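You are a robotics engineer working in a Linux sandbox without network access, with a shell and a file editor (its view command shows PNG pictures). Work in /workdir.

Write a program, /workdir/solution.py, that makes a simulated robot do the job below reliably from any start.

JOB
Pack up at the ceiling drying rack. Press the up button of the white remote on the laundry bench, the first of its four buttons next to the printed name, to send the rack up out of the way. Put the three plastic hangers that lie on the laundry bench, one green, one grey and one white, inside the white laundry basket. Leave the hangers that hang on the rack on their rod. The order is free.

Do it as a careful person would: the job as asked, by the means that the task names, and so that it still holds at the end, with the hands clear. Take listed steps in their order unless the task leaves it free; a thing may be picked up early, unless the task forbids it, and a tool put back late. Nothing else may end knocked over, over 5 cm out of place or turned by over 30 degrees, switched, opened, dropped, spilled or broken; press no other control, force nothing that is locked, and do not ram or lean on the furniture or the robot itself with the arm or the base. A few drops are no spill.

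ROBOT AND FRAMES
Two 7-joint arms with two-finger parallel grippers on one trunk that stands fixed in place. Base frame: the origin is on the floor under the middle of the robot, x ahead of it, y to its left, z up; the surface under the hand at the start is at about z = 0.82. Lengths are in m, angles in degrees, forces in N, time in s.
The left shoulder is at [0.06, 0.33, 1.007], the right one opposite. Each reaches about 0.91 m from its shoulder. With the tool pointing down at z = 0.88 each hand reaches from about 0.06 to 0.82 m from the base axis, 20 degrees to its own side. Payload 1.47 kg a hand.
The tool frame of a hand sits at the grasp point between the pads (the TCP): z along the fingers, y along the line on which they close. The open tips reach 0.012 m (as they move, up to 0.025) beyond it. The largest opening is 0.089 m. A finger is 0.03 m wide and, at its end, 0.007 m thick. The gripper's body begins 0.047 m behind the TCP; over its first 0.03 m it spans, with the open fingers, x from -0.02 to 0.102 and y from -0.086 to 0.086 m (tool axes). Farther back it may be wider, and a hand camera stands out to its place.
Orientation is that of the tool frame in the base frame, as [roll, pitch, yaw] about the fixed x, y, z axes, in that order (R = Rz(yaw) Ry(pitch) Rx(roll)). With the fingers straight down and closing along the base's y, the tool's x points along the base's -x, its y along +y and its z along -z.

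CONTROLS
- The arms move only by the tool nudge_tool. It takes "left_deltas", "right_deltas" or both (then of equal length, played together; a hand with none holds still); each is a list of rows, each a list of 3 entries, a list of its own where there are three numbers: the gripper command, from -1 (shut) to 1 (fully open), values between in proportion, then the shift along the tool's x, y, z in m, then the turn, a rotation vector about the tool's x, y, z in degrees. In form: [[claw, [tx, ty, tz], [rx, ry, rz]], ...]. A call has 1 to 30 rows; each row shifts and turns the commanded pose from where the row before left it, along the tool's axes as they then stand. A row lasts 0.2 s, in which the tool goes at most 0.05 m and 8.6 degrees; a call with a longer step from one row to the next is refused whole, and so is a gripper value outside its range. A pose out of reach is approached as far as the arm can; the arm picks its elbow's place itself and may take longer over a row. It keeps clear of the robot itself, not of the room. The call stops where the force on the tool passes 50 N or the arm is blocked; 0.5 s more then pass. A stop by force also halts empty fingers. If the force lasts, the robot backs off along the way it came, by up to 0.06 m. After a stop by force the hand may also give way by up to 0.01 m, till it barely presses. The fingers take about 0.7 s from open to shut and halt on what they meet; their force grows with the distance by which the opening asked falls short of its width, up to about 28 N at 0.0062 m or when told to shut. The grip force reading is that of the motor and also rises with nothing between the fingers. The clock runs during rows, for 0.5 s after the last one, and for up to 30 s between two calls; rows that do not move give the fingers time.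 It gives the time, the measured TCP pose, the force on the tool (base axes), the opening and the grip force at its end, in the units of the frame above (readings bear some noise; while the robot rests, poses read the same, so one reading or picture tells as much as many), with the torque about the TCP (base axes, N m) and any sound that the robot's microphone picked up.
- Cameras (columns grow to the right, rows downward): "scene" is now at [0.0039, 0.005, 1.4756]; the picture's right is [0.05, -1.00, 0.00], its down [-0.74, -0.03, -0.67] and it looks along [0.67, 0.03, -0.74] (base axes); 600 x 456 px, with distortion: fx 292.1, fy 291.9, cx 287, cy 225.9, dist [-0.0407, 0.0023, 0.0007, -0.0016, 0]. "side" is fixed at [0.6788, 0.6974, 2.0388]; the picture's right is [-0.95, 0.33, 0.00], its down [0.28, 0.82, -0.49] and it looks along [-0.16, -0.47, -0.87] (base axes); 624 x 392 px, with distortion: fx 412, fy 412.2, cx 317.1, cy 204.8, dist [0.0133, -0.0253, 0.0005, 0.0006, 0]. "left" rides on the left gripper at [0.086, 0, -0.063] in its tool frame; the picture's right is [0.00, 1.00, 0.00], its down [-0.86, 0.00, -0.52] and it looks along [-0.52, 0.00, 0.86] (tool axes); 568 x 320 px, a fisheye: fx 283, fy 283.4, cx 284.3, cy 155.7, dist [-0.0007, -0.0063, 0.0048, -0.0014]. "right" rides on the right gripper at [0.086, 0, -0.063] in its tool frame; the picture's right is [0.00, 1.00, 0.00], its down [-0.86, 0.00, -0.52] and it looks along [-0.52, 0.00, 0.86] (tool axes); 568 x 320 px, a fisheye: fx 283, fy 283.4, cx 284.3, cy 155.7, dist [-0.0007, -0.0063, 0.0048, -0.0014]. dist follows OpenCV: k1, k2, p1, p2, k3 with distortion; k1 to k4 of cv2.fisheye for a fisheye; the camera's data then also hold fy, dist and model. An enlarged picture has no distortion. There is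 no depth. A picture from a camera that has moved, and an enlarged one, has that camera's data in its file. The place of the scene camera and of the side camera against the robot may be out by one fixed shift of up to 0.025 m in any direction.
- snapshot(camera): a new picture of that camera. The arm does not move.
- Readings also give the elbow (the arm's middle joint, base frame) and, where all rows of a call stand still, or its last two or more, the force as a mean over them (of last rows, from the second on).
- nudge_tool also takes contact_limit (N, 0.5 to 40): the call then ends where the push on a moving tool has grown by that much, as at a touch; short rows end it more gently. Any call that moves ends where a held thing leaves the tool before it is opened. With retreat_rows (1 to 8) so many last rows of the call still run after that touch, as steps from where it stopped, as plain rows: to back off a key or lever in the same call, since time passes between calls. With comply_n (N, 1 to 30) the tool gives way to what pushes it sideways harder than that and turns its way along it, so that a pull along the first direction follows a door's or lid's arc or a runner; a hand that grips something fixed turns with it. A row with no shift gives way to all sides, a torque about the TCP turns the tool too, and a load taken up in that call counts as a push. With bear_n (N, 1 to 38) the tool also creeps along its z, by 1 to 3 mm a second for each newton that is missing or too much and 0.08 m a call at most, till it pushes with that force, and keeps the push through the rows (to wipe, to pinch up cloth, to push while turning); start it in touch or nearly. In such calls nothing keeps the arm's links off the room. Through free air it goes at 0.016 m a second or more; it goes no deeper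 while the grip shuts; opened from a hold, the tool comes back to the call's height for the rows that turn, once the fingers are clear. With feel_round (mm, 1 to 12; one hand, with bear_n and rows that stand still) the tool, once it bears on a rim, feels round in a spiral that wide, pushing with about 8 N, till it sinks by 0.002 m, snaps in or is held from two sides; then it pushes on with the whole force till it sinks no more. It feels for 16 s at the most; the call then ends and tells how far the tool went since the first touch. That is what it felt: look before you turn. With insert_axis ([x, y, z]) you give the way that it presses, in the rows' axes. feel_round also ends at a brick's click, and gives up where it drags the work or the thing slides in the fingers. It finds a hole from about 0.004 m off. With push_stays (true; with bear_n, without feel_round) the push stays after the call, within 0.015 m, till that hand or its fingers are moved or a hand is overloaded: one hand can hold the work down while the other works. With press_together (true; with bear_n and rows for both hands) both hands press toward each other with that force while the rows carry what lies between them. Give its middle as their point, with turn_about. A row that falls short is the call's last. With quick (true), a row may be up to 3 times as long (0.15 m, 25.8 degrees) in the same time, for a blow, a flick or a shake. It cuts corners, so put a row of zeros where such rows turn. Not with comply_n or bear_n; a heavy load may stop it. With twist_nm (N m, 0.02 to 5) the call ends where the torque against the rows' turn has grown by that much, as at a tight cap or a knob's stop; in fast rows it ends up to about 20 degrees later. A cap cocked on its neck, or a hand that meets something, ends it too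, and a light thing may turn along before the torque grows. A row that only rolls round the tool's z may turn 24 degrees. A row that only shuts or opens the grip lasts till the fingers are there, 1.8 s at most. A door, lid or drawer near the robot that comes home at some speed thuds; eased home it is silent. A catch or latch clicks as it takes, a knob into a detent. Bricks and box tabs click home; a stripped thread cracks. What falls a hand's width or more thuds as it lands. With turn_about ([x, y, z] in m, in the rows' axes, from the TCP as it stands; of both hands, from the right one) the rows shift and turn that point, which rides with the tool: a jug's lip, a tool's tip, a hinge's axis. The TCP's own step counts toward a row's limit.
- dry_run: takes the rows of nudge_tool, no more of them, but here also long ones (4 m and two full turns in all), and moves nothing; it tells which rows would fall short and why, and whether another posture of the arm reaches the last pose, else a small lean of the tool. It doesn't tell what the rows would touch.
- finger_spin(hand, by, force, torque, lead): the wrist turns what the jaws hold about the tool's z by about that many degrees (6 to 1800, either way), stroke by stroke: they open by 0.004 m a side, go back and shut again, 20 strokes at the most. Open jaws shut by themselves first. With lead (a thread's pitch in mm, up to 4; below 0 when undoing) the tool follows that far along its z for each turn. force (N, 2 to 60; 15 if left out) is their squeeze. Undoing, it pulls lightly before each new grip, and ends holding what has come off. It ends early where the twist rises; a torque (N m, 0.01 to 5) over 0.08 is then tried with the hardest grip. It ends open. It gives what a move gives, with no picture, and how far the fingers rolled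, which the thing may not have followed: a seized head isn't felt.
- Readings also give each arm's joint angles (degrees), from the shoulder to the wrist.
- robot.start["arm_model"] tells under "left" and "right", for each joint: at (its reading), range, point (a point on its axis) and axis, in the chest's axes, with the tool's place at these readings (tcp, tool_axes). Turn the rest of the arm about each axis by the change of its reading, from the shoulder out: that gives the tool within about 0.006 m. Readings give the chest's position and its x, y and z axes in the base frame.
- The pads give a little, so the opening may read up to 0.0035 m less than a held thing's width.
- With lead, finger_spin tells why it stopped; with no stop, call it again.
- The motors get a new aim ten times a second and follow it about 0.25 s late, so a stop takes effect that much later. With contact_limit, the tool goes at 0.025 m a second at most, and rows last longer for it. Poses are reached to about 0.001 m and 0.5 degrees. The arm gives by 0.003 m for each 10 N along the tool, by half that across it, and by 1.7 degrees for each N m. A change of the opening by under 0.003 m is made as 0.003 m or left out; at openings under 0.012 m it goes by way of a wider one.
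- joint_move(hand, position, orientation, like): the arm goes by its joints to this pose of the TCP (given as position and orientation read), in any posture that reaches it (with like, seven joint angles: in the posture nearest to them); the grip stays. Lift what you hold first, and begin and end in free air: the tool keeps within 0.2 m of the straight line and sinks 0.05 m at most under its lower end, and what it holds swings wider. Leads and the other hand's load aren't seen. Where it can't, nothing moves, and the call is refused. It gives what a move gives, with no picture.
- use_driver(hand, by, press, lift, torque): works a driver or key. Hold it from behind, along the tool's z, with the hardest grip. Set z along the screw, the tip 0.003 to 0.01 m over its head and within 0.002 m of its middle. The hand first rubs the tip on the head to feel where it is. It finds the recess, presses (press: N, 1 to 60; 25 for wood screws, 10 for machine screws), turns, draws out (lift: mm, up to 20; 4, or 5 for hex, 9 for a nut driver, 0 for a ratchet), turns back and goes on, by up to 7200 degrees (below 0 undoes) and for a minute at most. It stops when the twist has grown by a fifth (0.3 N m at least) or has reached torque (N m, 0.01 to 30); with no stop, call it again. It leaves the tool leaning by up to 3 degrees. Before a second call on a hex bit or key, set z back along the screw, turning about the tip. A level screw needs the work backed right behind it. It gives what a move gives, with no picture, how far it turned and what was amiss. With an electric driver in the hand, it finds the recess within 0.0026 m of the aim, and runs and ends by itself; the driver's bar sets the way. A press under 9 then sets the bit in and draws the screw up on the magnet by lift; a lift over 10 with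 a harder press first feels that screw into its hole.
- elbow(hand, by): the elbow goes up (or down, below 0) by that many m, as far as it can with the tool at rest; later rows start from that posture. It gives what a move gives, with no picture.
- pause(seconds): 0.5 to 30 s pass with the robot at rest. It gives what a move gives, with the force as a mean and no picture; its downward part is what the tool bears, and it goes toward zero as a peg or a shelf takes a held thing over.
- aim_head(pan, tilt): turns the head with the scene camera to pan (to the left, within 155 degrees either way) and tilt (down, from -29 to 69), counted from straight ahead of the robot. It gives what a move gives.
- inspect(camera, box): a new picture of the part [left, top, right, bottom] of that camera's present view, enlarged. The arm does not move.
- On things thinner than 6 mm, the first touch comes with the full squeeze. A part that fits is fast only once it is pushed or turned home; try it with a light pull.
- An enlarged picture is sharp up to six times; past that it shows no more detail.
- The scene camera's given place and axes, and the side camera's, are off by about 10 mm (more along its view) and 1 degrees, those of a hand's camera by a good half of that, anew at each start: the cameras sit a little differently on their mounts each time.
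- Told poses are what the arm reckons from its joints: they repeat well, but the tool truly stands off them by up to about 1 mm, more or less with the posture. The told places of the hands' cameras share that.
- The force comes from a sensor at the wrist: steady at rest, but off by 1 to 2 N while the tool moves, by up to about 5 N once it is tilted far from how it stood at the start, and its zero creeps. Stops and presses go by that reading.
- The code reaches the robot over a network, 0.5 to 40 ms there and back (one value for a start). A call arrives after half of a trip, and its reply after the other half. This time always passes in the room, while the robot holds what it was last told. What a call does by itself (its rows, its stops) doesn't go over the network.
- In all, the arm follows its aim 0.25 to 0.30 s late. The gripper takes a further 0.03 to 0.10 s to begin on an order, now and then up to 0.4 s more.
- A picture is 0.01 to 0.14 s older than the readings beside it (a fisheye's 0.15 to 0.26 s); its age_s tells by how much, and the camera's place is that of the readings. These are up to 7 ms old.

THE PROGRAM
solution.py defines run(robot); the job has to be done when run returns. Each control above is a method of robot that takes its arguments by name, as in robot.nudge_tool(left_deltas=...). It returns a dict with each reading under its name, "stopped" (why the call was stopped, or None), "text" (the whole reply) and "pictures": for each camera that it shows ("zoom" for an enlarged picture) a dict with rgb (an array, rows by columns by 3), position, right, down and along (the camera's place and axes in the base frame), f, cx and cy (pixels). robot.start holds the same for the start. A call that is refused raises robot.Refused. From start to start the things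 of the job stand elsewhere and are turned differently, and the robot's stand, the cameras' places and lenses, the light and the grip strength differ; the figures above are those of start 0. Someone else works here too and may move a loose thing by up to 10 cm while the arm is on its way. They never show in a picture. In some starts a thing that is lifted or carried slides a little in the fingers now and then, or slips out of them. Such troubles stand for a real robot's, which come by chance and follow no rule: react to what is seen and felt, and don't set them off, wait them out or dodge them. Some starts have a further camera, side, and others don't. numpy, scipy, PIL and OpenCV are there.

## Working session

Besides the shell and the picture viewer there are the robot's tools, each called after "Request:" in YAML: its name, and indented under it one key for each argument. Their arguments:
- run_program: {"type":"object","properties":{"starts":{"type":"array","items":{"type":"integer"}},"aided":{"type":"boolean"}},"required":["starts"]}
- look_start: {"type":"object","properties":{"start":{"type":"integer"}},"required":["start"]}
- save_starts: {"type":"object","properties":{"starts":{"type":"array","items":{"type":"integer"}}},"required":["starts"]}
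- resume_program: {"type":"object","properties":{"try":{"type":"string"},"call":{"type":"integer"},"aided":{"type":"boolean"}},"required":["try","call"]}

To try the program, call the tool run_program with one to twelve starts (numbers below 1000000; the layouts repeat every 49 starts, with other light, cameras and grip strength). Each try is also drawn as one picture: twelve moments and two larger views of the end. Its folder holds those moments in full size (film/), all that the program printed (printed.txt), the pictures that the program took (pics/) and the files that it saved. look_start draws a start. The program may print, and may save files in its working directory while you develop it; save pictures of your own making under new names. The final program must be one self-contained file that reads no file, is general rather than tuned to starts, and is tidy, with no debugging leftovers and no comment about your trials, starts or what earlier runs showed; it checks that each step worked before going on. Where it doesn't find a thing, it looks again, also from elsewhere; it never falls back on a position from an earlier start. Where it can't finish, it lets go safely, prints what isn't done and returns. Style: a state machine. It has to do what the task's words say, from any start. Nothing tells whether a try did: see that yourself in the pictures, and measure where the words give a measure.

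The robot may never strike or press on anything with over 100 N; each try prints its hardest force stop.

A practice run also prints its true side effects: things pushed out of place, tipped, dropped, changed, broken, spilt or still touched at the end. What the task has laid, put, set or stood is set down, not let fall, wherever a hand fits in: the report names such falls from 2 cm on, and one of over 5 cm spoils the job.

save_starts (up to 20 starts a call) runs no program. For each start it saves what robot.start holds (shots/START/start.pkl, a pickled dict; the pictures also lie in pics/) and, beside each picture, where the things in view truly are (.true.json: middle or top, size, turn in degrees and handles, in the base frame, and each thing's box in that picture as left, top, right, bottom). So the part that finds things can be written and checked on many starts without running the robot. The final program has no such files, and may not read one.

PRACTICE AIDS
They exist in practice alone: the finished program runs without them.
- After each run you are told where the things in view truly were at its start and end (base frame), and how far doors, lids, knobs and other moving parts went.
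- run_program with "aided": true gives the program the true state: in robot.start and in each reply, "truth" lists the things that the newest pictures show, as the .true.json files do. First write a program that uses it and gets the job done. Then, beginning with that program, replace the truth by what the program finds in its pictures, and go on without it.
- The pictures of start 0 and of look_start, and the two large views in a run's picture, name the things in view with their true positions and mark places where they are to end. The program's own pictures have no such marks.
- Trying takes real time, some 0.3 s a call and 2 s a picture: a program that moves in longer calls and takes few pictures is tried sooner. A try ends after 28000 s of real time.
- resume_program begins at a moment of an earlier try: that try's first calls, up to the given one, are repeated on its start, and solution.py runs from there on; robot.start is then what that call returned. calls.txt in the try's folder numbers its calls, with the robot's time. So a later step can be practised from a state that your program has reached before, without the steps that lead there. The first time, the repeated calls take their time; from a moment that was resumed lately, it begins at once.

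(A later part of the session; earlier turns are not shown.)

```bash
cd /workdir; grep -H "DROP\|LOST\|move ended" runs/012*/dbg.txt | sed 's/runs.012_//; s/dbg.txt://' | cut -c1-260
```

```text
start10/   DROP right 18 / 21 level 0.055 [([0.471, -0.396, 0.828], -170.0, 90, [0.819, 0.837]), ([0.632, -0.426, 0.823], -94.0, 90, [0.82, 0.826]), ([0.493, 0.436, 0.823], -94.0, 90, [0.82, 0.826])]
start10/   DROP right 15 / 20 level 0.146 [([0.251, -0.365, 0.823], -138.0, 90, [0.82, 0.826]), ([0.596, -0.337, 0.823], 167.0, 90, [0.82, 0.826]), ([0.493, 0.436, 0.823], -94.0, 90, [0.82, 0.826])]
start10/   DROP left 9 / 18 level 0.166 [([0.251, -0.365, 0.823], -138.0, 90, [0.82, 0.826]), ([0.596, -0.337, 0.823], 167.0, 90, [0.82, 0.826]), ([0.317, 0.405, 0.843], -2.0, 91, [0.737, 0.949])]
start10/   DROP right 6 / 10 level 0.075 [([0.35, -0.239, 0.828], -154.0, 89, [0.82, 0.837]), ([0.596, -0.337, 0.823], 167.0, 90, [0.82, 0.826]), ([0.314, 0.413, 0.841], 1.0, 92, [0.733, 0.949])]
start10/   DROP right 4 / 9 level 0.112 [([0.17, -0.286, 0.788], -126.0, 114, [0.666, 0.909]), ([0.553, -0.305, 0.823], 173.0, 90, [0.82, 0.826]), ([0.309, 0.422, 0.838], 5.0, 94, [0.727, 0.948])]
start10/   DROP right 0 / 8 level 0.173 [([0.173, -0.29, 0.787], -129.0, 114, [0.667, 0.908]), ([0.533, -0.36, 0.823], 170.0, 90, [0.82, 0.826]), ([0.296, 0.439, 0.83], 13.0, 97, [0.716, 0.944])]
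start10/   DROP right 7 / 8 level -0.022 [([0.174, -0.293, 0.787], -131.0, 114, [0.667, 0.906]), ([0.504, 0.031, 0.827], -174.0, 90, [0.824, 0.83]), ([0.265, 0.473, 0.811], 29.0, 104, [0.693, 0.928])]
start12/   DROP left 11 / 21 level 0.182 [([0.486, -0.451, 0.823], -90.0, 90, [0.82, 0.826]), ([0.716, -0.44, 0.823], -90.0, 90, [0.82, 0.826]), ([0.499, 0.299, 0.823], -18.0, 90, [0.82, 0.826])]
start12/   DROP right 8 / 20 level 0.192 [([0.585, -0.398, 0.83], -136.0, 88, [0.82, 0.839]), ([0.716, -0.442, 0.823], -90.0, 90, [0.82, 0.826]), ([0.499, 0.299, 0.823], -18.0, 90, [0.82, 0.826])]
start12/   DROP right 14 / 14 level -0.067 [([0.594, 0.006, 0.827], 170.0, 90, [0.824, 0.83]), ([0.716, -0.442, 0.823], -90.0, 90, [0.82, 0.826]), ([0.499, 0.299, 0.823], -18.0, 90, [0.82, 0.826])]
start12/   move ended left stopped in row 8 (left hand): the held thing left the tool; th [ 0.425  0.367  0.865 -0.028  0.002 -0.   ] [ 0.428  0.377  0.905 -0.028  0.003 -0.002] 
start12/   LOST [ 0.425  0.367  0.865 -0.028  0.002 -0.   ] [([0.594, 0.006, 0.827], 170.0, 90, [0.824, 0.83]), ([0.716, -0.442, 0.823], -90.0, 90, [0.82, 0.826]), ([0.518, 0.353, 0.833], -19.0, 89, [0.819, 0.847])]
start12/   DROP left 6 / 11 level 0.124 [([0.594, 0.006, 0.827], 170.0, 90, [0.824, 0.83]), ([0.716, -0.442, 0.823], -90.0, 90, [0.82, 0.826]), ([0.542, 0.275, 0.823], -1.0, 90, [0.82, 0.826])]
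start12/   DROP left 7 / 8 level -0.014 [([0.594, 0.006, 0.827], 170.0, 90, [0.824, 0.83]), ([0.716, -0.442, 0.823], -90.0, 90, [0.82, 0.826]), ([0.612, -0.053, 0.834], -2.0, 89, [0.828, 0.84])]
start12/   DROP right 8 / 20 level 0.190 [([0.594, 0.006, 0.827], 170.0, 90, [0.824, 0.83]), ([0.659, -0.469, 0.823], -168.0, 90, [0.82, 0.826]), ([0.612, -0.053, 0.834], -2.0, 89, [0.828, 0.84])]
start12/   DROP right 6 / 11 level 0.132 [([0.594, 0.006, 0.827], 170.0, 90, [0.824, 0.83]), ([0.623, -0.327, 0.823], 179.0, 90, [0.82, 0.826]), ([0.612, -0.053, 0.834], -2.0, 89, [0.828, 0.84])]
start13/   DROP right 20 / 20 level -0.066 [([0.498, 0.029, 0.827], 172.0, 90, [0.824, 0.83]), ([0.614, -0.426, 0.823], -95.0, 90, [0.82, 0.826]), ([0.486, 0.438, 0.823], -95.0, 90, [0.82, 0.826])]
start13/   DROP left 15 / 18 level 0.044 [([0.498, 0.029, 0.827], 172.0, 90, [0.824, 0.83]), ([0.614, -0.426, 0.823], -95.0, 90, [0.82, 0.826]), ([0.421, 0.215, 1.093], -5.0, 90, [1.09, 1.096])]
start13/   DROP right 12 / 21 level 0.179 [([0.498, 0.029, 0.827], 172.0, 90, [0.824, 0.83]), ([0.608, -0.358, 0.823], -169.0, 90, [0.82, 0.826]), ([0.421, 0.215, 1.093], -5.0, 90, [1.09, 1.096])]
start13/   DROP right 5 / 9 level 0.076 [([0.498, 0.03, 0.827], 172.0, 90, [0.824, 0.83]), ([0.58, -0.352, 0.823], -178.0, 90, [0.82, 0.826]), ([0.42, 0.215, 1.093], -4.0, 90, [1.09, 1.096])]
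start13/   DROP right 1 / 7 level 0.177 [([0.498, 0.03, 0.827], 172.0, 90, [0.824, 0.83]), ([0.562, -0.348, 0.823], 178.0, 90, [0.82, 0.826]), ([0.42, 0.215, 1.093], -4.0, 90, [1.09, 1.096])]
start13/   DROP right 5 / 7 level 0.027 [([0.498, 0.03, 0.827], 172.0, 90, [0.824, 0.83]), ([0.534, -0.388, 0.823], 160.0, 90, [0.82, 0.826]), ([0.42, 0.215, 1.093], -4.0, 90, [1.09, 1.096])]
start13/   DROP right 9 / 10 level -0.017 [([0.498, 0.03, 0.827], 172.0, 90, [0.824, 0.83]), ([0.527, 0.024, 0.833], 165.0, 90, [0.83, 0.836]), ([0.42, 0.215, 1.093], -4.0, 90, [1.09, 1.096])]
start14/   DROP right 1 / 20 level 0.260 [([0.477, -0.43, 0.823], -88.0, 90, [0.82, 0.826]), ([0.676, -0.427, 0.825], -91.0, 92, [0.818, 0.831]), ([0.474, 0.431, 0.823], -88.0, 90, [0.82, 0.826])]
start14/   DROP left 14 / 21 level 0.164 [([0.477, -0.43, 0.823], -88.0, 90, [0.82, 0.826]), ([0.676, -0.427, 0.825], -91.0, 92, [0.818, 0.831]), ([0.547, 0.359, 0.834], 0.0, 92, [0.814, 0.855])]
start14/   DROP left 6 / 8 level 0.010 [([0.477, -0.43, 0.823], -88.0, 90, [0.82, 0.826]), ([0.676, -0.427, 0.825], -91.0, 92, [0.818, 0.831]), ([0.573, 0.001, 0.827], 4.0, 90, [0.824, 0.83])]
start14/   DROP right 18 / 19 level -0.020 [([0.477, -0.43, 0.823], -88.0, 90, [0.82, 0.826]), ([0.572, 0.043, 0.834], -163.0, 89, [0.828, 0.839]), ([0.572, 0.003, 0.827], 3.0, 90, [0.824, 0.83])]
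start14/   DROP right 19 / 20 level -0.018 [([0.576, 0.027, 0.84], -172.0, 89, [0.834, 0.845]), ([0.573, 0.043, 0.834], -163.0, 89, [0.828, 0.839]), ([0.572, 0.003, 0.827], 3.0, 90, [0.824, 0.83])]
start15/   DROP right 17 / 20 level 0.064 [([0.517, -0.382, 0.828], -179.0, 90, [0.819, 0.836]), ([0.679, -0.44, 0.823], -95.0, 90, [0.82, 0.826]), ([0.552, 0.424, 0.823], -95.0, 90, [0.82, 0.826])]
start15/   DROP left 9 / 18 level 0.169 [([0.517, -0.382, 0.828], -179.0, 90, [0.819, 0.836]), ([0.679, -0.44, 0.823], -95.0, 90, [0.82, 0.826]), ([-0.187, 0.668, 0.003], 21.0, 90, [0.0, 0.006])]
start15/   DROP right 1 / 20 level 0.257 [([0.274, -0.331, 0.823], -162.0, 90, [0.82, 0.826]), ([0.663, -0.437, 0.823], -105.0, 90, [0.82, 0.826]), ([-0.187, 0.668, 0.003], 21.0, 90, [0.0, 0.006])]
start15/   DROP right 13 / 19 level 0.158 [([0.274, -0.331, 0.823], -162.0, 90, [0.82, 0.826]), ([0.61, -0.346, 0.823], 175.0, 90, [0.82, 0.826]), ([-0.187, 0.668, 0.003], 21.0, 90, [0.0, 0.006])]
start15/   DROP right 0 / 8 level 0.173 [([0.274, -0.331, 0.823], -162.0, 90, [0.82, 0.826]), ([0.6, -0.356, 0.823], 172.0, 90, [0.82, 0.826]), ([-0.187, 0.668, 0.003], 21.0, 90, [0.0, 0.006])]
start15/   DROP right 2 / 8 level 0.177 [([0.274, -0.331, 0.823], -162.0, 90, [0.82, 0.826]), ([0.591, -0.365, 0.823], 169.0, 90, [0.82, 0.826]), ([-0.187, 0.668, 0.003], 21.0, 90, [0.0, 0.006])]
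start15/   DROP right 6 / 7 level 0.001 [([0.274, -0.332, 0.823], -162.0, 90, [0.82, 0.826]), ([0.521, 0.034, 0.827], 178.0, 90, [0.824, 0.83]), ([-0.187, 0.668, 0.003], 21.0, 90, [0.0, 0.006])]
start7/   DROP left 8 / 21 level 0.200 [([0.426, -0.427, 0.823], -95.0, 90, [0.82, 0.826]), ([0.656, -0.438, 0.823], -95.0, 90, [0.82, 0.826]), ([0.537, 0.443, 0.828], -31.0, 93, [0.809, 0.847])]
start7/   DROP right 7 / 20 level 0.199 [([0.423, -0.429, 0.823], -96.0, 90, [0.82, 0.826]), ([0.517, -0.392, 0.827], -129.0, 91, [0.818, 0.837]), ([0.537, 0.443, 0.828], -31.0, 93, [0.809, 0.847])]
start7/   DROP right 4 / 21 level 0.235 [([0.46, -0.433, 0.829], -116.0, 90, [0.826, 0.832]), ([0.532, -0.39, 0.823], -129.0, 90, [0.82, 0.826]), ([0.537, 0.443, 0.828], -31.0, 93, [0.809, 0.847])]
start7/   DROP right 13 / 16 level 0.050 [([0.477, -0.22, 1.093], 179.0, 90, [1.09, 1.096]), ([0.532, -0.39, 0.823], -129.0, 90, [0.82, 0.826]), ([0.537, 0.443, 0.828], -31.0, 93, [0.809, 0.847])]
start7/   DROP right 1 / 16 level 0.278 [([0.477, -0.22, 1.093], 179.0, 90, [1.09, 1.096]), ([0.511, -0.486, 0.823], -134.0, 90, [0.82, 0.826]), ([0.537, 0.443, 0.828], -31.0, 93, [0.809, 0.847])]
start7/   DROP right 11 / 16 level 0.143 [([0.57, -0.046, 0.827], -165.0, 90, [0.824, 0.83]), ([0.617, -0.44, 0.826], -111.0, 92, [0.813, 0.838]), ([0.537, 0.443, 0.828], -31.0, 93, [0.809, 0.847])]
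start7/   DROP left 7 / 13 level 0.154 [([0.57, -0.046, 0.827], -165.0, 90, [0.824, 0.83]), ([0.617, -0.44, 0.826], -111.0, 92, [0.813, 0.838]), ([0.552, 0.324, 0.834], -11.0, 89, [0.82, 0.849])]
```

```bash
cd /workdir/dev; ls -la; cat build.py; cat p1_head.py; cat p2_vision.py
```

```text
total 4136
drwxr-xr-x 2 agent agent    4096 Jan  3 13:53 .
drwxr-xr-x 7 agent agent    4096 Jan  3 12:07 ..
-rw-r--r-- 1 agent agent    1927 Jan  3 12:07 base.py
-rw-r--r-- 1 agent agent     559 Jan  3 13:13 build.py
-rw-r--r-- 1 agent agent    1561 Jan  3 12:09 cam.py
-rw-r--r-- 1 agent agent     652 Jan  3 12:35 data.py
-rw-r--r-- 1 agent agent    2331 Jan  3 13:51 dbg.py
-rw-r--r-- 1 agent agent     601 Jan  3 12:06 lst.py
-rw-r--r-- 1 agent agent 2419502 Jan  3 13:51 m1.png
-rw-r--r-- 1 agent agent 1663117 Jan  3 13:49 m2.png
-rw-r--r-- 1 agent agent     647 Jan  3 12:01 mosaic.py
-rw-r--r-- 1 agent agent    5815 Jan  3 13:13 p1_head.py
-rw-r--r-- 1 agent agent   14071 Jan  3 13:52 p2_vision.py
-rw-r--r-- 1 agent agent    9376 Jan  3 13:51 p3_plan.py
-rw-r--r-- 1 agent agent    3474 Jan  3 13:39 p4_body.py
-rw-r--r-- 1 agent agent   12307 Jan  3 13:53 p5_job.py
-rw-r--r-- 1 agent agent    1160 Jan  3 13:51 runlib.py
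-rw-r--r-- 1 agent agent    1341 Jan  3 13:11 t1.py
-rw-r--r-- 1 agent agent    1213 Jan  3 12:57 t2.py
-rw-r--r-- 1 agent agent    1057 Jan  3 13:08 t3.py
-rw-r--r-- 1 agent agent    1236 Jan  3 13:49 t4.py
-rw-r--r-- 1 agent agent     303 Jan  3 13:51 t5.py
-rw-r--r-- 1 agent agent     828 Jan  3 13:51 t6.py
-rw-r--r-- 1 agent agent    1251 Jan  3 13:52 t7.py
-rw-r--r-- 1 agent agent    1385 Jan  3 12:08 x1.py
-rw-r--r-- 1 agent agent    1812 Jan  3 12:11 x2.py
-rw-r--r-- 1 agent agent    3396 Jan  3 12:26 x3.py
-rw-r--r-- 1 agent agent    1572 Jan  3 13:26 x4.py
-rw-r--r-- 1 agent agent    1610 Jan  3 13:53 x5.py
import sys
PARTS=['p1_head','p2_vision','p3_plan','p4_body','p5_job']
def text(parts): return '\n'.join(open('/workdir/dev/'+p+'.py').read() for p in parts)
def module(parts=PARTS+['dbg']):
    import types
    m=types.ModuleType('sol'); exec(compile(text(parts),'sol','exec'),m.__dict__); return m
if __name__=='__main__':
    if 'final' in sys.argv: t=''.join(l for l in text(PARTS).splitlines(True) if '#DBG' not in l)
    else: t=text(PARTS+['dbg'])
    compile(t,'s','exec'); open('/workdir/solution.py','w').write(t); print(len(t.splitlines()),'lines')
"""Pack up at the ceiling drying rack.

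A state machine presses the remote's up button, watches the rack rise, and then lays the three
hangers from the bench on the floor of the laundry basket. Things are found by fitting their
outlines to the edges in the cameras' pictures; the arms' paths are bent round the basket.

Lengths are in metres and angles in radians. A pose is [x, y, z, yaw, lean_x, lean_y]: a turn
about the vertical, followed by a small turn about a level axis given as a rotation vector.
"""
import copy
import itertools
import math
from collections import Counter
from enum import Enum, auto

import cv2
import numpy as np
from scipy.optimize import minimize
from scipy.spatial.transform import Rotation

HANDS = ("left", "right")
SIDE = {"left": 1.0, "right": -1.0}
DEG = math.pi / 180

BENCH_Z = 0.82
BENCH_AREA = (0.20, 1.00, -0.80, 0.80)

BASKET_AREA = (0.30, 0.90, -0.35, 0.35)
BASKET_HEIGHT = 0.27
BASKET_FLOOR = (0.236, 0.137, 0.08)  # half length, half width, corner radius
BASKET_MOUTH = (0.272, 0.177, 0.082)
BASKET_RIM = (0.291, 0.196, 0.10)
RIM_Z = BENCH_Z + BASKET_HEIGHT

HANGER_COUNT = 3
HANGER_THICKNESS = 0.006
# A hanger's x runs along its bottom bar and its y toward the hook. Rows: x, y, width.
HANGER_ARCH = np.array([
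    [0, 12.5, 24], [20, 9, 22.5], [40, -4, 17.5], [60, -16, 14.5], [80, -23, 13.7],
    [120, -35, 13.3], [140, -41.5, 13.3], [160, -49.5, 13.3], [179, -63, 14], [192, -79, 14],
    [198, -95, 12]]) / 1000
HANGER_BOTTOM_BAR = np.array([[-185, -104, 7.5], [185, -104, 7.5]]) / 1000
HANGER_INNER_BAR = np.array([[-52, -42.5, 4.7], [52, -42.5, 4.7]]) / 1000

REMOTE_HALF = (0.0675, 0.023)
REMOTE_TOP = 0.015
# A remote's x points to its printed name. The up button comes first.
REMOTE_BUTTONS = np.array([[0.0335 - 0.025 * i, 0.0087] for i in range(4)])
REMOTE_NAME_X = 0.056

FULL_GAP = 0.0889
TIP_OPEN, TIP_NARROW = 0.012, 0.026  # how far the fingertips reach beyond the TCP
TOOL_FLIP = np.array([1.0, -1.0, -1.0])  # a hand's pose has z up, where the tool frame has it down


# ---------------------------------------------------------------- geometry

def wrap(angle, period=2 * math.pi):
    return (angle + period / 2) % period - period / 2


def unit(vectors):
    return vectors / (np.linalg.norm(vectors, axis=-1, keepdims=True) + 1e-12)


def pose_of(x, y, z, yaw=0.0, lean=(0.0, 0.0)):
    return np.array([x, y, z, yaw, lean[0], lean[1]], float)


def axes_of(poses):
    """Rotation matrices of one pose or of a list of poses."""
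    poses = np.asarray(poses, float)
    zero = np.zeros_like(poses[..., 3])
    lean = Rotation.from_rotvec(np.stack([poses[..., 4], poses[..., 5], zero], -1))
    yaw = Rotation.from_rotvec(np.stack([zero, zero, poses[..., 3]], -1))
    return (lean * yaw).as_matrix()


def pose_from_axes(position, axes, near_yaw=0.0):
    hinge = np.cross([0.0, 0.0, 1.0], axes[:, 2])
    lean = unit(hinge) * math.atan2(np.linalg.norm(hinge), axes[2, 2])
    level = Rotation.from_rotvec(-lean).as_matrix() @ axes
    yaw = near_yaw + wrap(math.atan2(level[1, 0], level[0, 0]) - near_yaw)
    return pose_of(*position, yaw, lean)


def to_room(poses, points):
    """Points given in the frame of a pose (or of each of several poses), in the base frame."""
    poses = np.asarray(poses, float)
    return points @ np.swapaxes(axes_of(poses), -1, -2) + poses[..., None, :3]


def to_local(pose, points):
    return (points - pose[:3]) @ axes_of(pose)


def compose(outer, inner):
    """The pose "inner", given in the frame of "outer", in the base frame."""
    return pose_from_axes(to_room(outer, inner[None, :3])[0], axes_of(outer) @ axes_of(inner), outer[3] + inner[3])


def invert(pose):
    return pose_from_axes(to_local(pose, np.zeros(3)), axes_of(pose).T, -pose[3])


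def raised(pose, z):
    return pose_of(pose[0], pose[1], z, pose[3], pose[4:])


def rounded_box_distance(x, y, half_x, half_y, radius):
    dx, dy = np.abs(x) - half_x + radius, np.abs(y) - half_y + radius
    outside = np.hypot(np.maximum(dx, 0), np.maximum(dy, 0))
    return outside + np.minimum(np.maximum(dx, dy), 0) - radius


def basket_wall_distance(basket, points):
    """Level distance from the basket's wall, below 0 inside, and height over the basket's foot."""
    local = to_local(basket, points)
    height = local[..., 2] + BASKET_HEIGHT
    share = np.clip(height / BASKET_HEIGHT, 0, 1)
    size = [low + share * (high - low) for low, high in zip(BASKET_FLOOR, BASKET_MOUTH)]
    return rounded_box_distance(local[..., 0], local[..., 1], *size), height


def basket_distance(basket, points):
    """Distance from the basket's wall and lip. A basket's pose is that of its rim's middle."""
    level, height = basket_wall_distance(basket, points)
    wall = np.hypot(level, np.maximum(height - BASKET_HEIGHT + 0.01, 0))
    lip = np.hypot(level - 0.01, height - BASKET_HEIGHT + 0.01) - 0.012
    return np.minimum(wall, lip)


def resample(line, spacing):
    """Evenly spaced rows along a polyline."""
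    run = np.r_[0, np.cumsum(np.linalg.norm(np.diff(line, axis=0), axis=1))]
    at = np.linspace(0, run[-1], max(2, math.ceil(run[-1] / spacing) + 1))
    return np.stack([np.interp(at, run, column) for column in line.T], 1)


def rounded_box(half_x, half_y, radius):
    """A closed counter-clockwise polyline."""
    corners = []
    for quarter, (sx, sy) in enumerate([(1, 1), (-1, 1), (-1, -1), (1, -1)]):
        angles = (quarter + np.linspace(0, 1, 8)) * math.pi / 2
        corners.append(np.c_[sx * (half_x - radius) + radius * np.cos(angles),
                             sy * (half_y - radius) + radius * np.sin(angles)])
    return np.vstack(corners + [corners[0][:1]])


def hanger_bars():
    arch = np.vstack([HANGER_ARCH[:0:-1] * [-1, 1, 1], HANGER_ARCH])
    return [arch, HANGER_BOTTOM_BAR, HANGER_INNER_BAR]


# ---------------------------------------------------------------- outlines

class Outline:
    """Edge points of a thing in its own frame. Each edge has its brighter side on its left."""

    def __init__(self, lines, spacing):
        points, tangents = [], []
        for line in lines:
            line = resample(np.pad(line, ((0, 0), (0, 3 - line.shape[1]))), spacing)
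            points.append((line[1:] + line[:-1]) / 2)
            tangents.append(unit(np.diff(line, axis=0)))
        self.points, self.tangents = np.vstack(points), np.vstack(tangents)


def hanger_outline(least_width, spacing):
    lines = []
    for bar in hanger_bars():
        bar = resample(bar, 0.004)
        left = unit(np.gradient(bar[:, :2], axis=0)) @ [[0, 1], [-1, 0]]
        half = np.maximum(bar[:, 2:], least_width) / 2
        lines += [bar[:, :2] - half * left, (bar[:, :2] + half * left)[::-1]]
    return Outline(lines, spacing)


def remote_outline(eye):
    """As seen from a point in the remote's frame: the near sides show down to the bench."""
    body = resample(rounded_box(*REMOTE_HALF, 0.006), 0.004)
    outward = np.gradient(body, axis=0) @ [[0, -1], [1, 0]]
    near = ((eye[:2] - body) * outward).sum(1) > 0
    rings = [(button + rounded_box(0.0075, 0.0075, 0.0075))[::-1] for button in REMOTE_BUTTONS]
    return Outline([np.c_[body, np.where(near, 0.002 - REMOTE_TOP, -0.002)]] + rings, 0.004)


def finger_outline():
    """The open fingers as their hand's camera sees them."""
    inner, outer, tip = FULL_GAP / 2 + 0.0005, FULL_GAP / 2 + 0.0075, -TIP_OPEN
    edges = np.array([[(0.015, outer, tip + 0.016), (0.015, outer, tip + 0.002)],
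                      [(0.015, outer - 0.001, tip), (0.015, inner + 0.002, tip)],
                      [(0.011, inner, tip), (-0.012, inner, tip)],
                      [(-0.015, inner, tip + 0.004), (-0.015, inner, tip + 0.024)]])
    return Outline([*edges, *(edges[:, ::-1] * [1, -1, 1])], 0.001)


HANGER_OUTLINE = hanger_outline(0.0, 0.006)
HANGER_ROUGH_OUTLINE = hanger_outline(0.011, 0.008)
RIM_OUTLINE = Outline([rounded_box(*BASKET_RIM), rounded_box(*BASKET_MOUTH)[::-1]], 0.012)
REMOTE_OUTLINE = remote_outline(np.zeros(3))
FINGER_OUTLINE = finger_outline()


# ---------------------------------------------------------------- pictures

def edge_field(image, blur, faint):
    """The gradient, scaled so that any clear edge gives about 1 at its middle."""
    image = cv2.GaussianBlur(image, (0, 0), blur)
    field = np.dstack([cv2.Sobel(image, cv2.CV_32F, *order, scale=1 / 8) for order in ((1, 0), (0, 1))])
    size = 2 * round(2 * blur) + 1
    strongest = cv2.dilate(np.linalg.norm(field, axis=2), np.ones((size, size), np.uint8))
    return field / (strongest + faint / blur)[..., None]


def read_at(image, u, v):
    return cv2.remap(image, np.float32(np.atleast_2d(u)), np.float32(np.atleast_2d(v)), cv2.INTER_LINEAR)


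class View:
    """One picture with its camera. "pale" is high on all that lacks the wood's colour."""

    def __init__(self, picture):
        self.picture = picture
        self.position = np.array(picture["position"], float)
        self.axes = np.array([picture[name] for name in ("right", "down", "along")], float).T
        red, _, blue = np.log(picture["rgb"].astype(np.float32) + 12).transpose(2, 0, 1)
        self.channels = {"pale": blue - red, "bright": blue, "white": 2 * blue - red}
        self.fields = {}
        self.fisheye = picture.get("model") == "fisheye"
        self.clear = np.pad(np.ones(np.array(red.shape) - 4, np.float32), 2)
        if self.fisheye:
            v, u = np.indices(red.shape)
            self.clear[np.hypot(u - picture["cx"], v - picture["cy"]) > 61 * DEG * picture["f"]] = 0

    def project(self, points):
        """Pixel columns and rows of the points; far off the picture for those behind it."""
        picture = self.picture
        x, y, z = np.moveaxis((points - self.position) @ self.axes, -1, 0)
        off_axis = np.hypot(x, y) + 1e-9
        angle = np.arctan2(off_axis, z)
        k = picture.get("dist")
        if self.fisheye:
            t = angle ** 2
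            scale = angle * (1 + t * (k[0] + t * (k[1] + t * (k[2] + t * k[3])))) / off_axis
            a, b = x * scale, y * scale
        else:
            a, b = x / np.maximum(z, 1e-3), y / np.maximum(z, 1e-3)
            if k is not None:
                t = np.minimum(a * a + b * b, 4.0)
                scale = 1 + t * (k[0] + t * (k[1] + t * k[4]))
                a, b = (a * scale + 2 * k[2] * a * b + k[3] * (t + 2 * a * a),
                        b * scale + 2 * k[3] * a * b + k[2] * (t + 2 * b * b))
        u = picture["cx"] + picture["f"] * a
        v = picture["cy"] + picture.get("fy", picture["f"]) * b
        return np.where(angle < (100 if self.fisheye else 62) * DEG, u, -1000.0), v

    def without(self, points, rim):
        """This view less the convex shape that the points span and so many pixels round it."""
        u, v = self.project(points)
        view = copy.copy(self)
        view.clear = self.clear.copy()
        if (u > -1000).sum() >= 3:
            hull = cv2.convexHull(np.int32(np.c_[u, v][u > -1000]))
            cv2.fillConvexPoly(view.clear, hull, 0)
            cv2.polylines(view.clear, [hull], True, 0, 2 * rim + 1)
        return view

    def edges_along(self, outline, poses, channel, blur):
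        """For each pose and outline point: how well an edge agrees there, and whether it shows."""
        if (channel, blur) not in self.fields:
            self.fields[channel, blur] = edge_field(self.channels[channel], blur, 0.008)
        count = len(outline.points)
        both = np.vstack([outline.points, outline.points + 0.001 * outline.tangents])
        u, v = self.project(to_room(np.atleast_2d(poses), both))
        left = unit(np.stack([v[:, count:] - v[:, :count], u[:, :count] - u[:, count:]], -1))
        u, v = u[:, :count], v[:, :count]
        shows = read_at(self.clear, u, v)
        return (read_at(self.fields[channel, blur], u, v) * left).sum(-1) * shows, shows

    def from_above(self, image, z, area, step):
        """The image as it would look from straight above if all lay at height z."""
        x, y = np.meshgrid(np.arange(area[0], area[1], step), np.arange(area[2], area[3], step))
        u, v = self.project(np.dstack([x, y, np.full_like(x, z)]))
        return read_at(image, u, v), read_at(self.clear, u, v)


def agreement(views, outline, poses, channel, blur, least_share):
    """The mean edge agreement over what shows of the outline; less where little of it shows."""
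    seen = [view.edges_along(outline, poses, channel, blur) for view in views]
    shows = sum(shows.sum(1) for _, shows in seen)
    return sum(agrees.sum(1) for agrees, _ in seen) / np.maximum(shows, least_share * len(outline.points))


def climb(score, start, spread, rounds=10, tries=120):
    """Cross-entropy search for the best pose near a start. A spread of 0 holds an entry fixed."""
    noise = np.random.default_rng(0)
    best, middle, shape = np.array(start, float), np.array(start, float), np.diag(np.square(spread))
    for _ in range(rounds):
        poses = noise.multivariate_normal(middle, shape, tries)
        poses[0] = best
        ranked = poses[np.argsort(-score(poses))[:tries // 8]]
        best, middle = ranked[0], ranked.mean(0)
        shape = 0.3 * shape + 0.7 * np.cov(ranked.T)
    return best


def fit(views, outline, channel, start, spread, least_share, sharpest=1.0):
    """The pose near the start at which the outline fits best, and its agreement."""
    pose = start
    for blur, share in ((2 * sharpest, 1.0), (sharpest, 0.3)):
        pose = climb(lambda poses: agreement(views, outline, poses, channel, blur, least_share),
                     pose, share * np.array(spread), rounds=7)
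    return pose, agreement(views, outline, pose, channel, sharpest, least_share)[0]


def blur_at(view, pose):
    """A blur in pixels that covers the outlines' own errors at this distance."""
    pixels = 0.0009 * view.picture["f"] / np.linalg.norm(pose[:3] - view.position)
    return max(1.0, round(2 * pixels) / 2)


def scan(view, outline, channel, z, area, yaws, step, least_share, count):
    """The most promising level poses of an outline at height z with their middle in the area."""
    half = math.ceil(np.linalg.norm(outline.points, axis=1).max() / step) + 1
    wide = np.array(area) + half * step * np.array([-1, 1, -1, 1])
    image, shows = view.from_above(view.channels[channel], z, wide, step / 2)
    image, shows = cv2.pyrDown(image), np.float32(cv2.erode(shows, np.ones((7, 7)))[::2, ::2] > 0.5)
    field = edge_field(image, 1.0, 0.008) * shows[..., None]
    layers = (field[..., 0].copy(), field[..., 1].copy(), shows)
    scores = []
    for yaw in yaws:
        turn = axes_of(pose_of(0, 0, 0, yaw)).T
        cells = np.rint(outline.points @ turn / step).astype(int) + half
        tangents = outline.tangents @ turn
        sums = []
        for layer, weights in zip(layers, (-tangents[:, 1], tangents[:, 0], 1.0)):
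            kernel = np.zeros((2 * half + 1, 2 * half + 1), np.float32)
            np.add.at(kernel, (cells[:, 1], cells[:, 0]), weights)
            sums.append(cv2.matchTemplate(layer, kernel, cv2.TM_CCORR))
        scores.append((sums[0] + sums[1]) / np.maximum(sums[2], least_share * len(cells)))
    scores, poses, near = np.array(scores), [], round(0.02 / step)
    for _ in range(count):
        turn, row, column = np.unravel_index(scores.argmax(), scores.shape)
        poses.append(pose_of(area[0] + column * step, area[2] + row * step, z, yaws[turn]))
        alike = np.abs(wrap(yaws - yaws[turn])) < 15 * DEG
        scores[alike, max(row - near, 0):row + near + 1, max(column - near, 0):column + near + 1] = -1
    return poses


def around(pose, reach):
    return pose[0] - reach, pose[0] + reach, pose[1] - reach, pose[1] + reach


def hand_camera_shift(view, hand_pose):
    """How far a hand's camera sits from its told place, in the hand's axes, by its open fingers."""
    pose = climb(lambda poses: agreement([view], FINGER_OUTLINE, poses, "bright", 5.0, 1.0),
                 hand_pose, [0.005] * 3 + [0] * 3)
    pose, score = fit([view], FINGER_OUTLINE, "bright", pose, [0.0015] * 3 + [0] * 3, 1.0)
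    return -to_local(hand_pose, pose[:3]), score


def without_fingers(view, hand_pose, gap):
    tip = np.interp(gap, [0.036, 0.058, FULL_GAP], [TIP_NARROW, 0.0227, TIP_OPEN])
    for sign in (-1, 1):
        for section in ([(0, 0), (0.008, 0), (0, 0.04), (0.010, 0.04)],
                        [(0, 0.02), (0.018, 0.02), (0, 0.07), (0.035, 0.07)]):
            corners = np.array([[x, sign * (gap / 2 + y), z - tip] for x in (-0.016, 0.016) for y, z in section])
            view = view.without(to_room(hand_pose, corners), 3)
    return view


def without_basket(view, basket):
    rings = [np.c_[ring, np.full(len(ring), z)] for ring, z in (
        (resample(rounded_box(*BASKET_RIM), 0.03), 0.0), (resample(rounded_box(*BASKET_RIM), 0.03), -0.02),
        (resample(rounded_box(*BASKET_FLOOR), 0.03), -BASKET_HEIGHT))]
    return view.without(to_room(basket, np.vstack(rings)), 3)


# ---------------------------------------------------------------- finding things

ALL_YAWS = np.arange(0, 360, 3) * DEG
LYING_Z = BENCH_Z + HANGER_THICKNESS / 2
FINGERS_SEEN, RIM_SEEN, HANGER_SEEN, REMOTE_SEEN = 0.4, 0.25, 0.52, 0.66  # the least agreement that counts as a find


def best_of(fits):
    return max(fits, key=lambda found: found[1])


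def find_rim(views, area, yaws, height_spread=0.0):
    starts = [start for view in views for start in scan(view, RIM_OUTLINE, "bright", RIM_Z, area, yaws, 0.006, 0.4, 3)]
    spread = [0.008, 0.008, height_spread, 0.03, 0, 0]
    return best_of(fit(views, RIM_OUTLINE, "bright", start, spread, 0.5 * len(views)) for start in starts)


def find_remote(view, area):
    starts = scan(view, REMOTE_OUTLINE, "white", BENCH_Z + REMOTE_TOP, area, ALL_YAWS[::2], 0.003, 0.8, 6)
    return best_of(fit([view], remote_outline(to_local(start, view.position)), "white", start,
                       [0.003, 0.003, 0, 0.06, 0, 0], 0.8, blur_at(view, start)) for start in starts)


def find_hangers(view, area, yaws=ALL_YAWS, count=4):
    """Hangers that lie level on the bench, as pairs of pose and agreement, the clearest first."""
    starts = scan(view, HANGER_ROUGH_OUTLINE, "pale", LYING_Z, area, yaws, 0.005, 0.4, count)
    return distinct(fit([view], HANGER_OUTLINE, "pale", start, [0.004, 0.004, 0, 0.025, 0, 0], 0.35, blur_at(view, start))
                    for start in starts)


def hanger_offset(one, other):
    """How far the points of a hanger lie apart in two poses, at the most."""
    return np.linalg.norm(to_room(one, HANGER_POINTS) - to_room(other, HANGER_POINTS), axis=1).max()


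def distinct(fits):
    kept = []
    for pose, score in sorted(fits, key=lambda found: -found[1]):
        if score > HANGER_SEEN and all(hanger_offset(pose, other) > 0.05 for other, _ in kept):
            kept.append((pose, score))
    return kept


def lowest_rod_elevation(view):
    """The angle above the horizon of the lowest long level bar ahead, which is the rack's rod."""
    azimuths, elevations = np.arange(-30, 30, 0.2) * DEG, np.arange(-10, 36, 0.2) * DEG
    across, up = np.meshgrid(np.tan(azimuths), np.tan(elevations))
    u, v = view.project(view.position + np.dstack([np.ones_like(up), across, up]))
    image = cv2.GaussianBlur(read_at(view.channels["bright"], u, v), (0, 0), sigmaX=3, sigmaY=1)
    shows = cv2.erode(read_at(view.clear, u, v), np.ones((15, 15)))
    darker = np.minimum(np.roll(image, 5, 0), np.roll(image, -5, 0)) - image
    lines = cv2.HoughLines(np.uint8((darker > 0.06) & (shows > 0.5)), 1, 0.5 * DEG, int(0.6 * len(azimuths)),
                           min_theta=84 * DEG, max_theta=96 * DEG)
    if lines is None:
        return elevations[-1]
    rho, theta = lines[:, 0].T
    rows = (rho - len(azimuths) / 2 * np.cos(theta)) / np.sin(theta)
    return elevations[0] + rows.min() * 0.2 * DEG
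```

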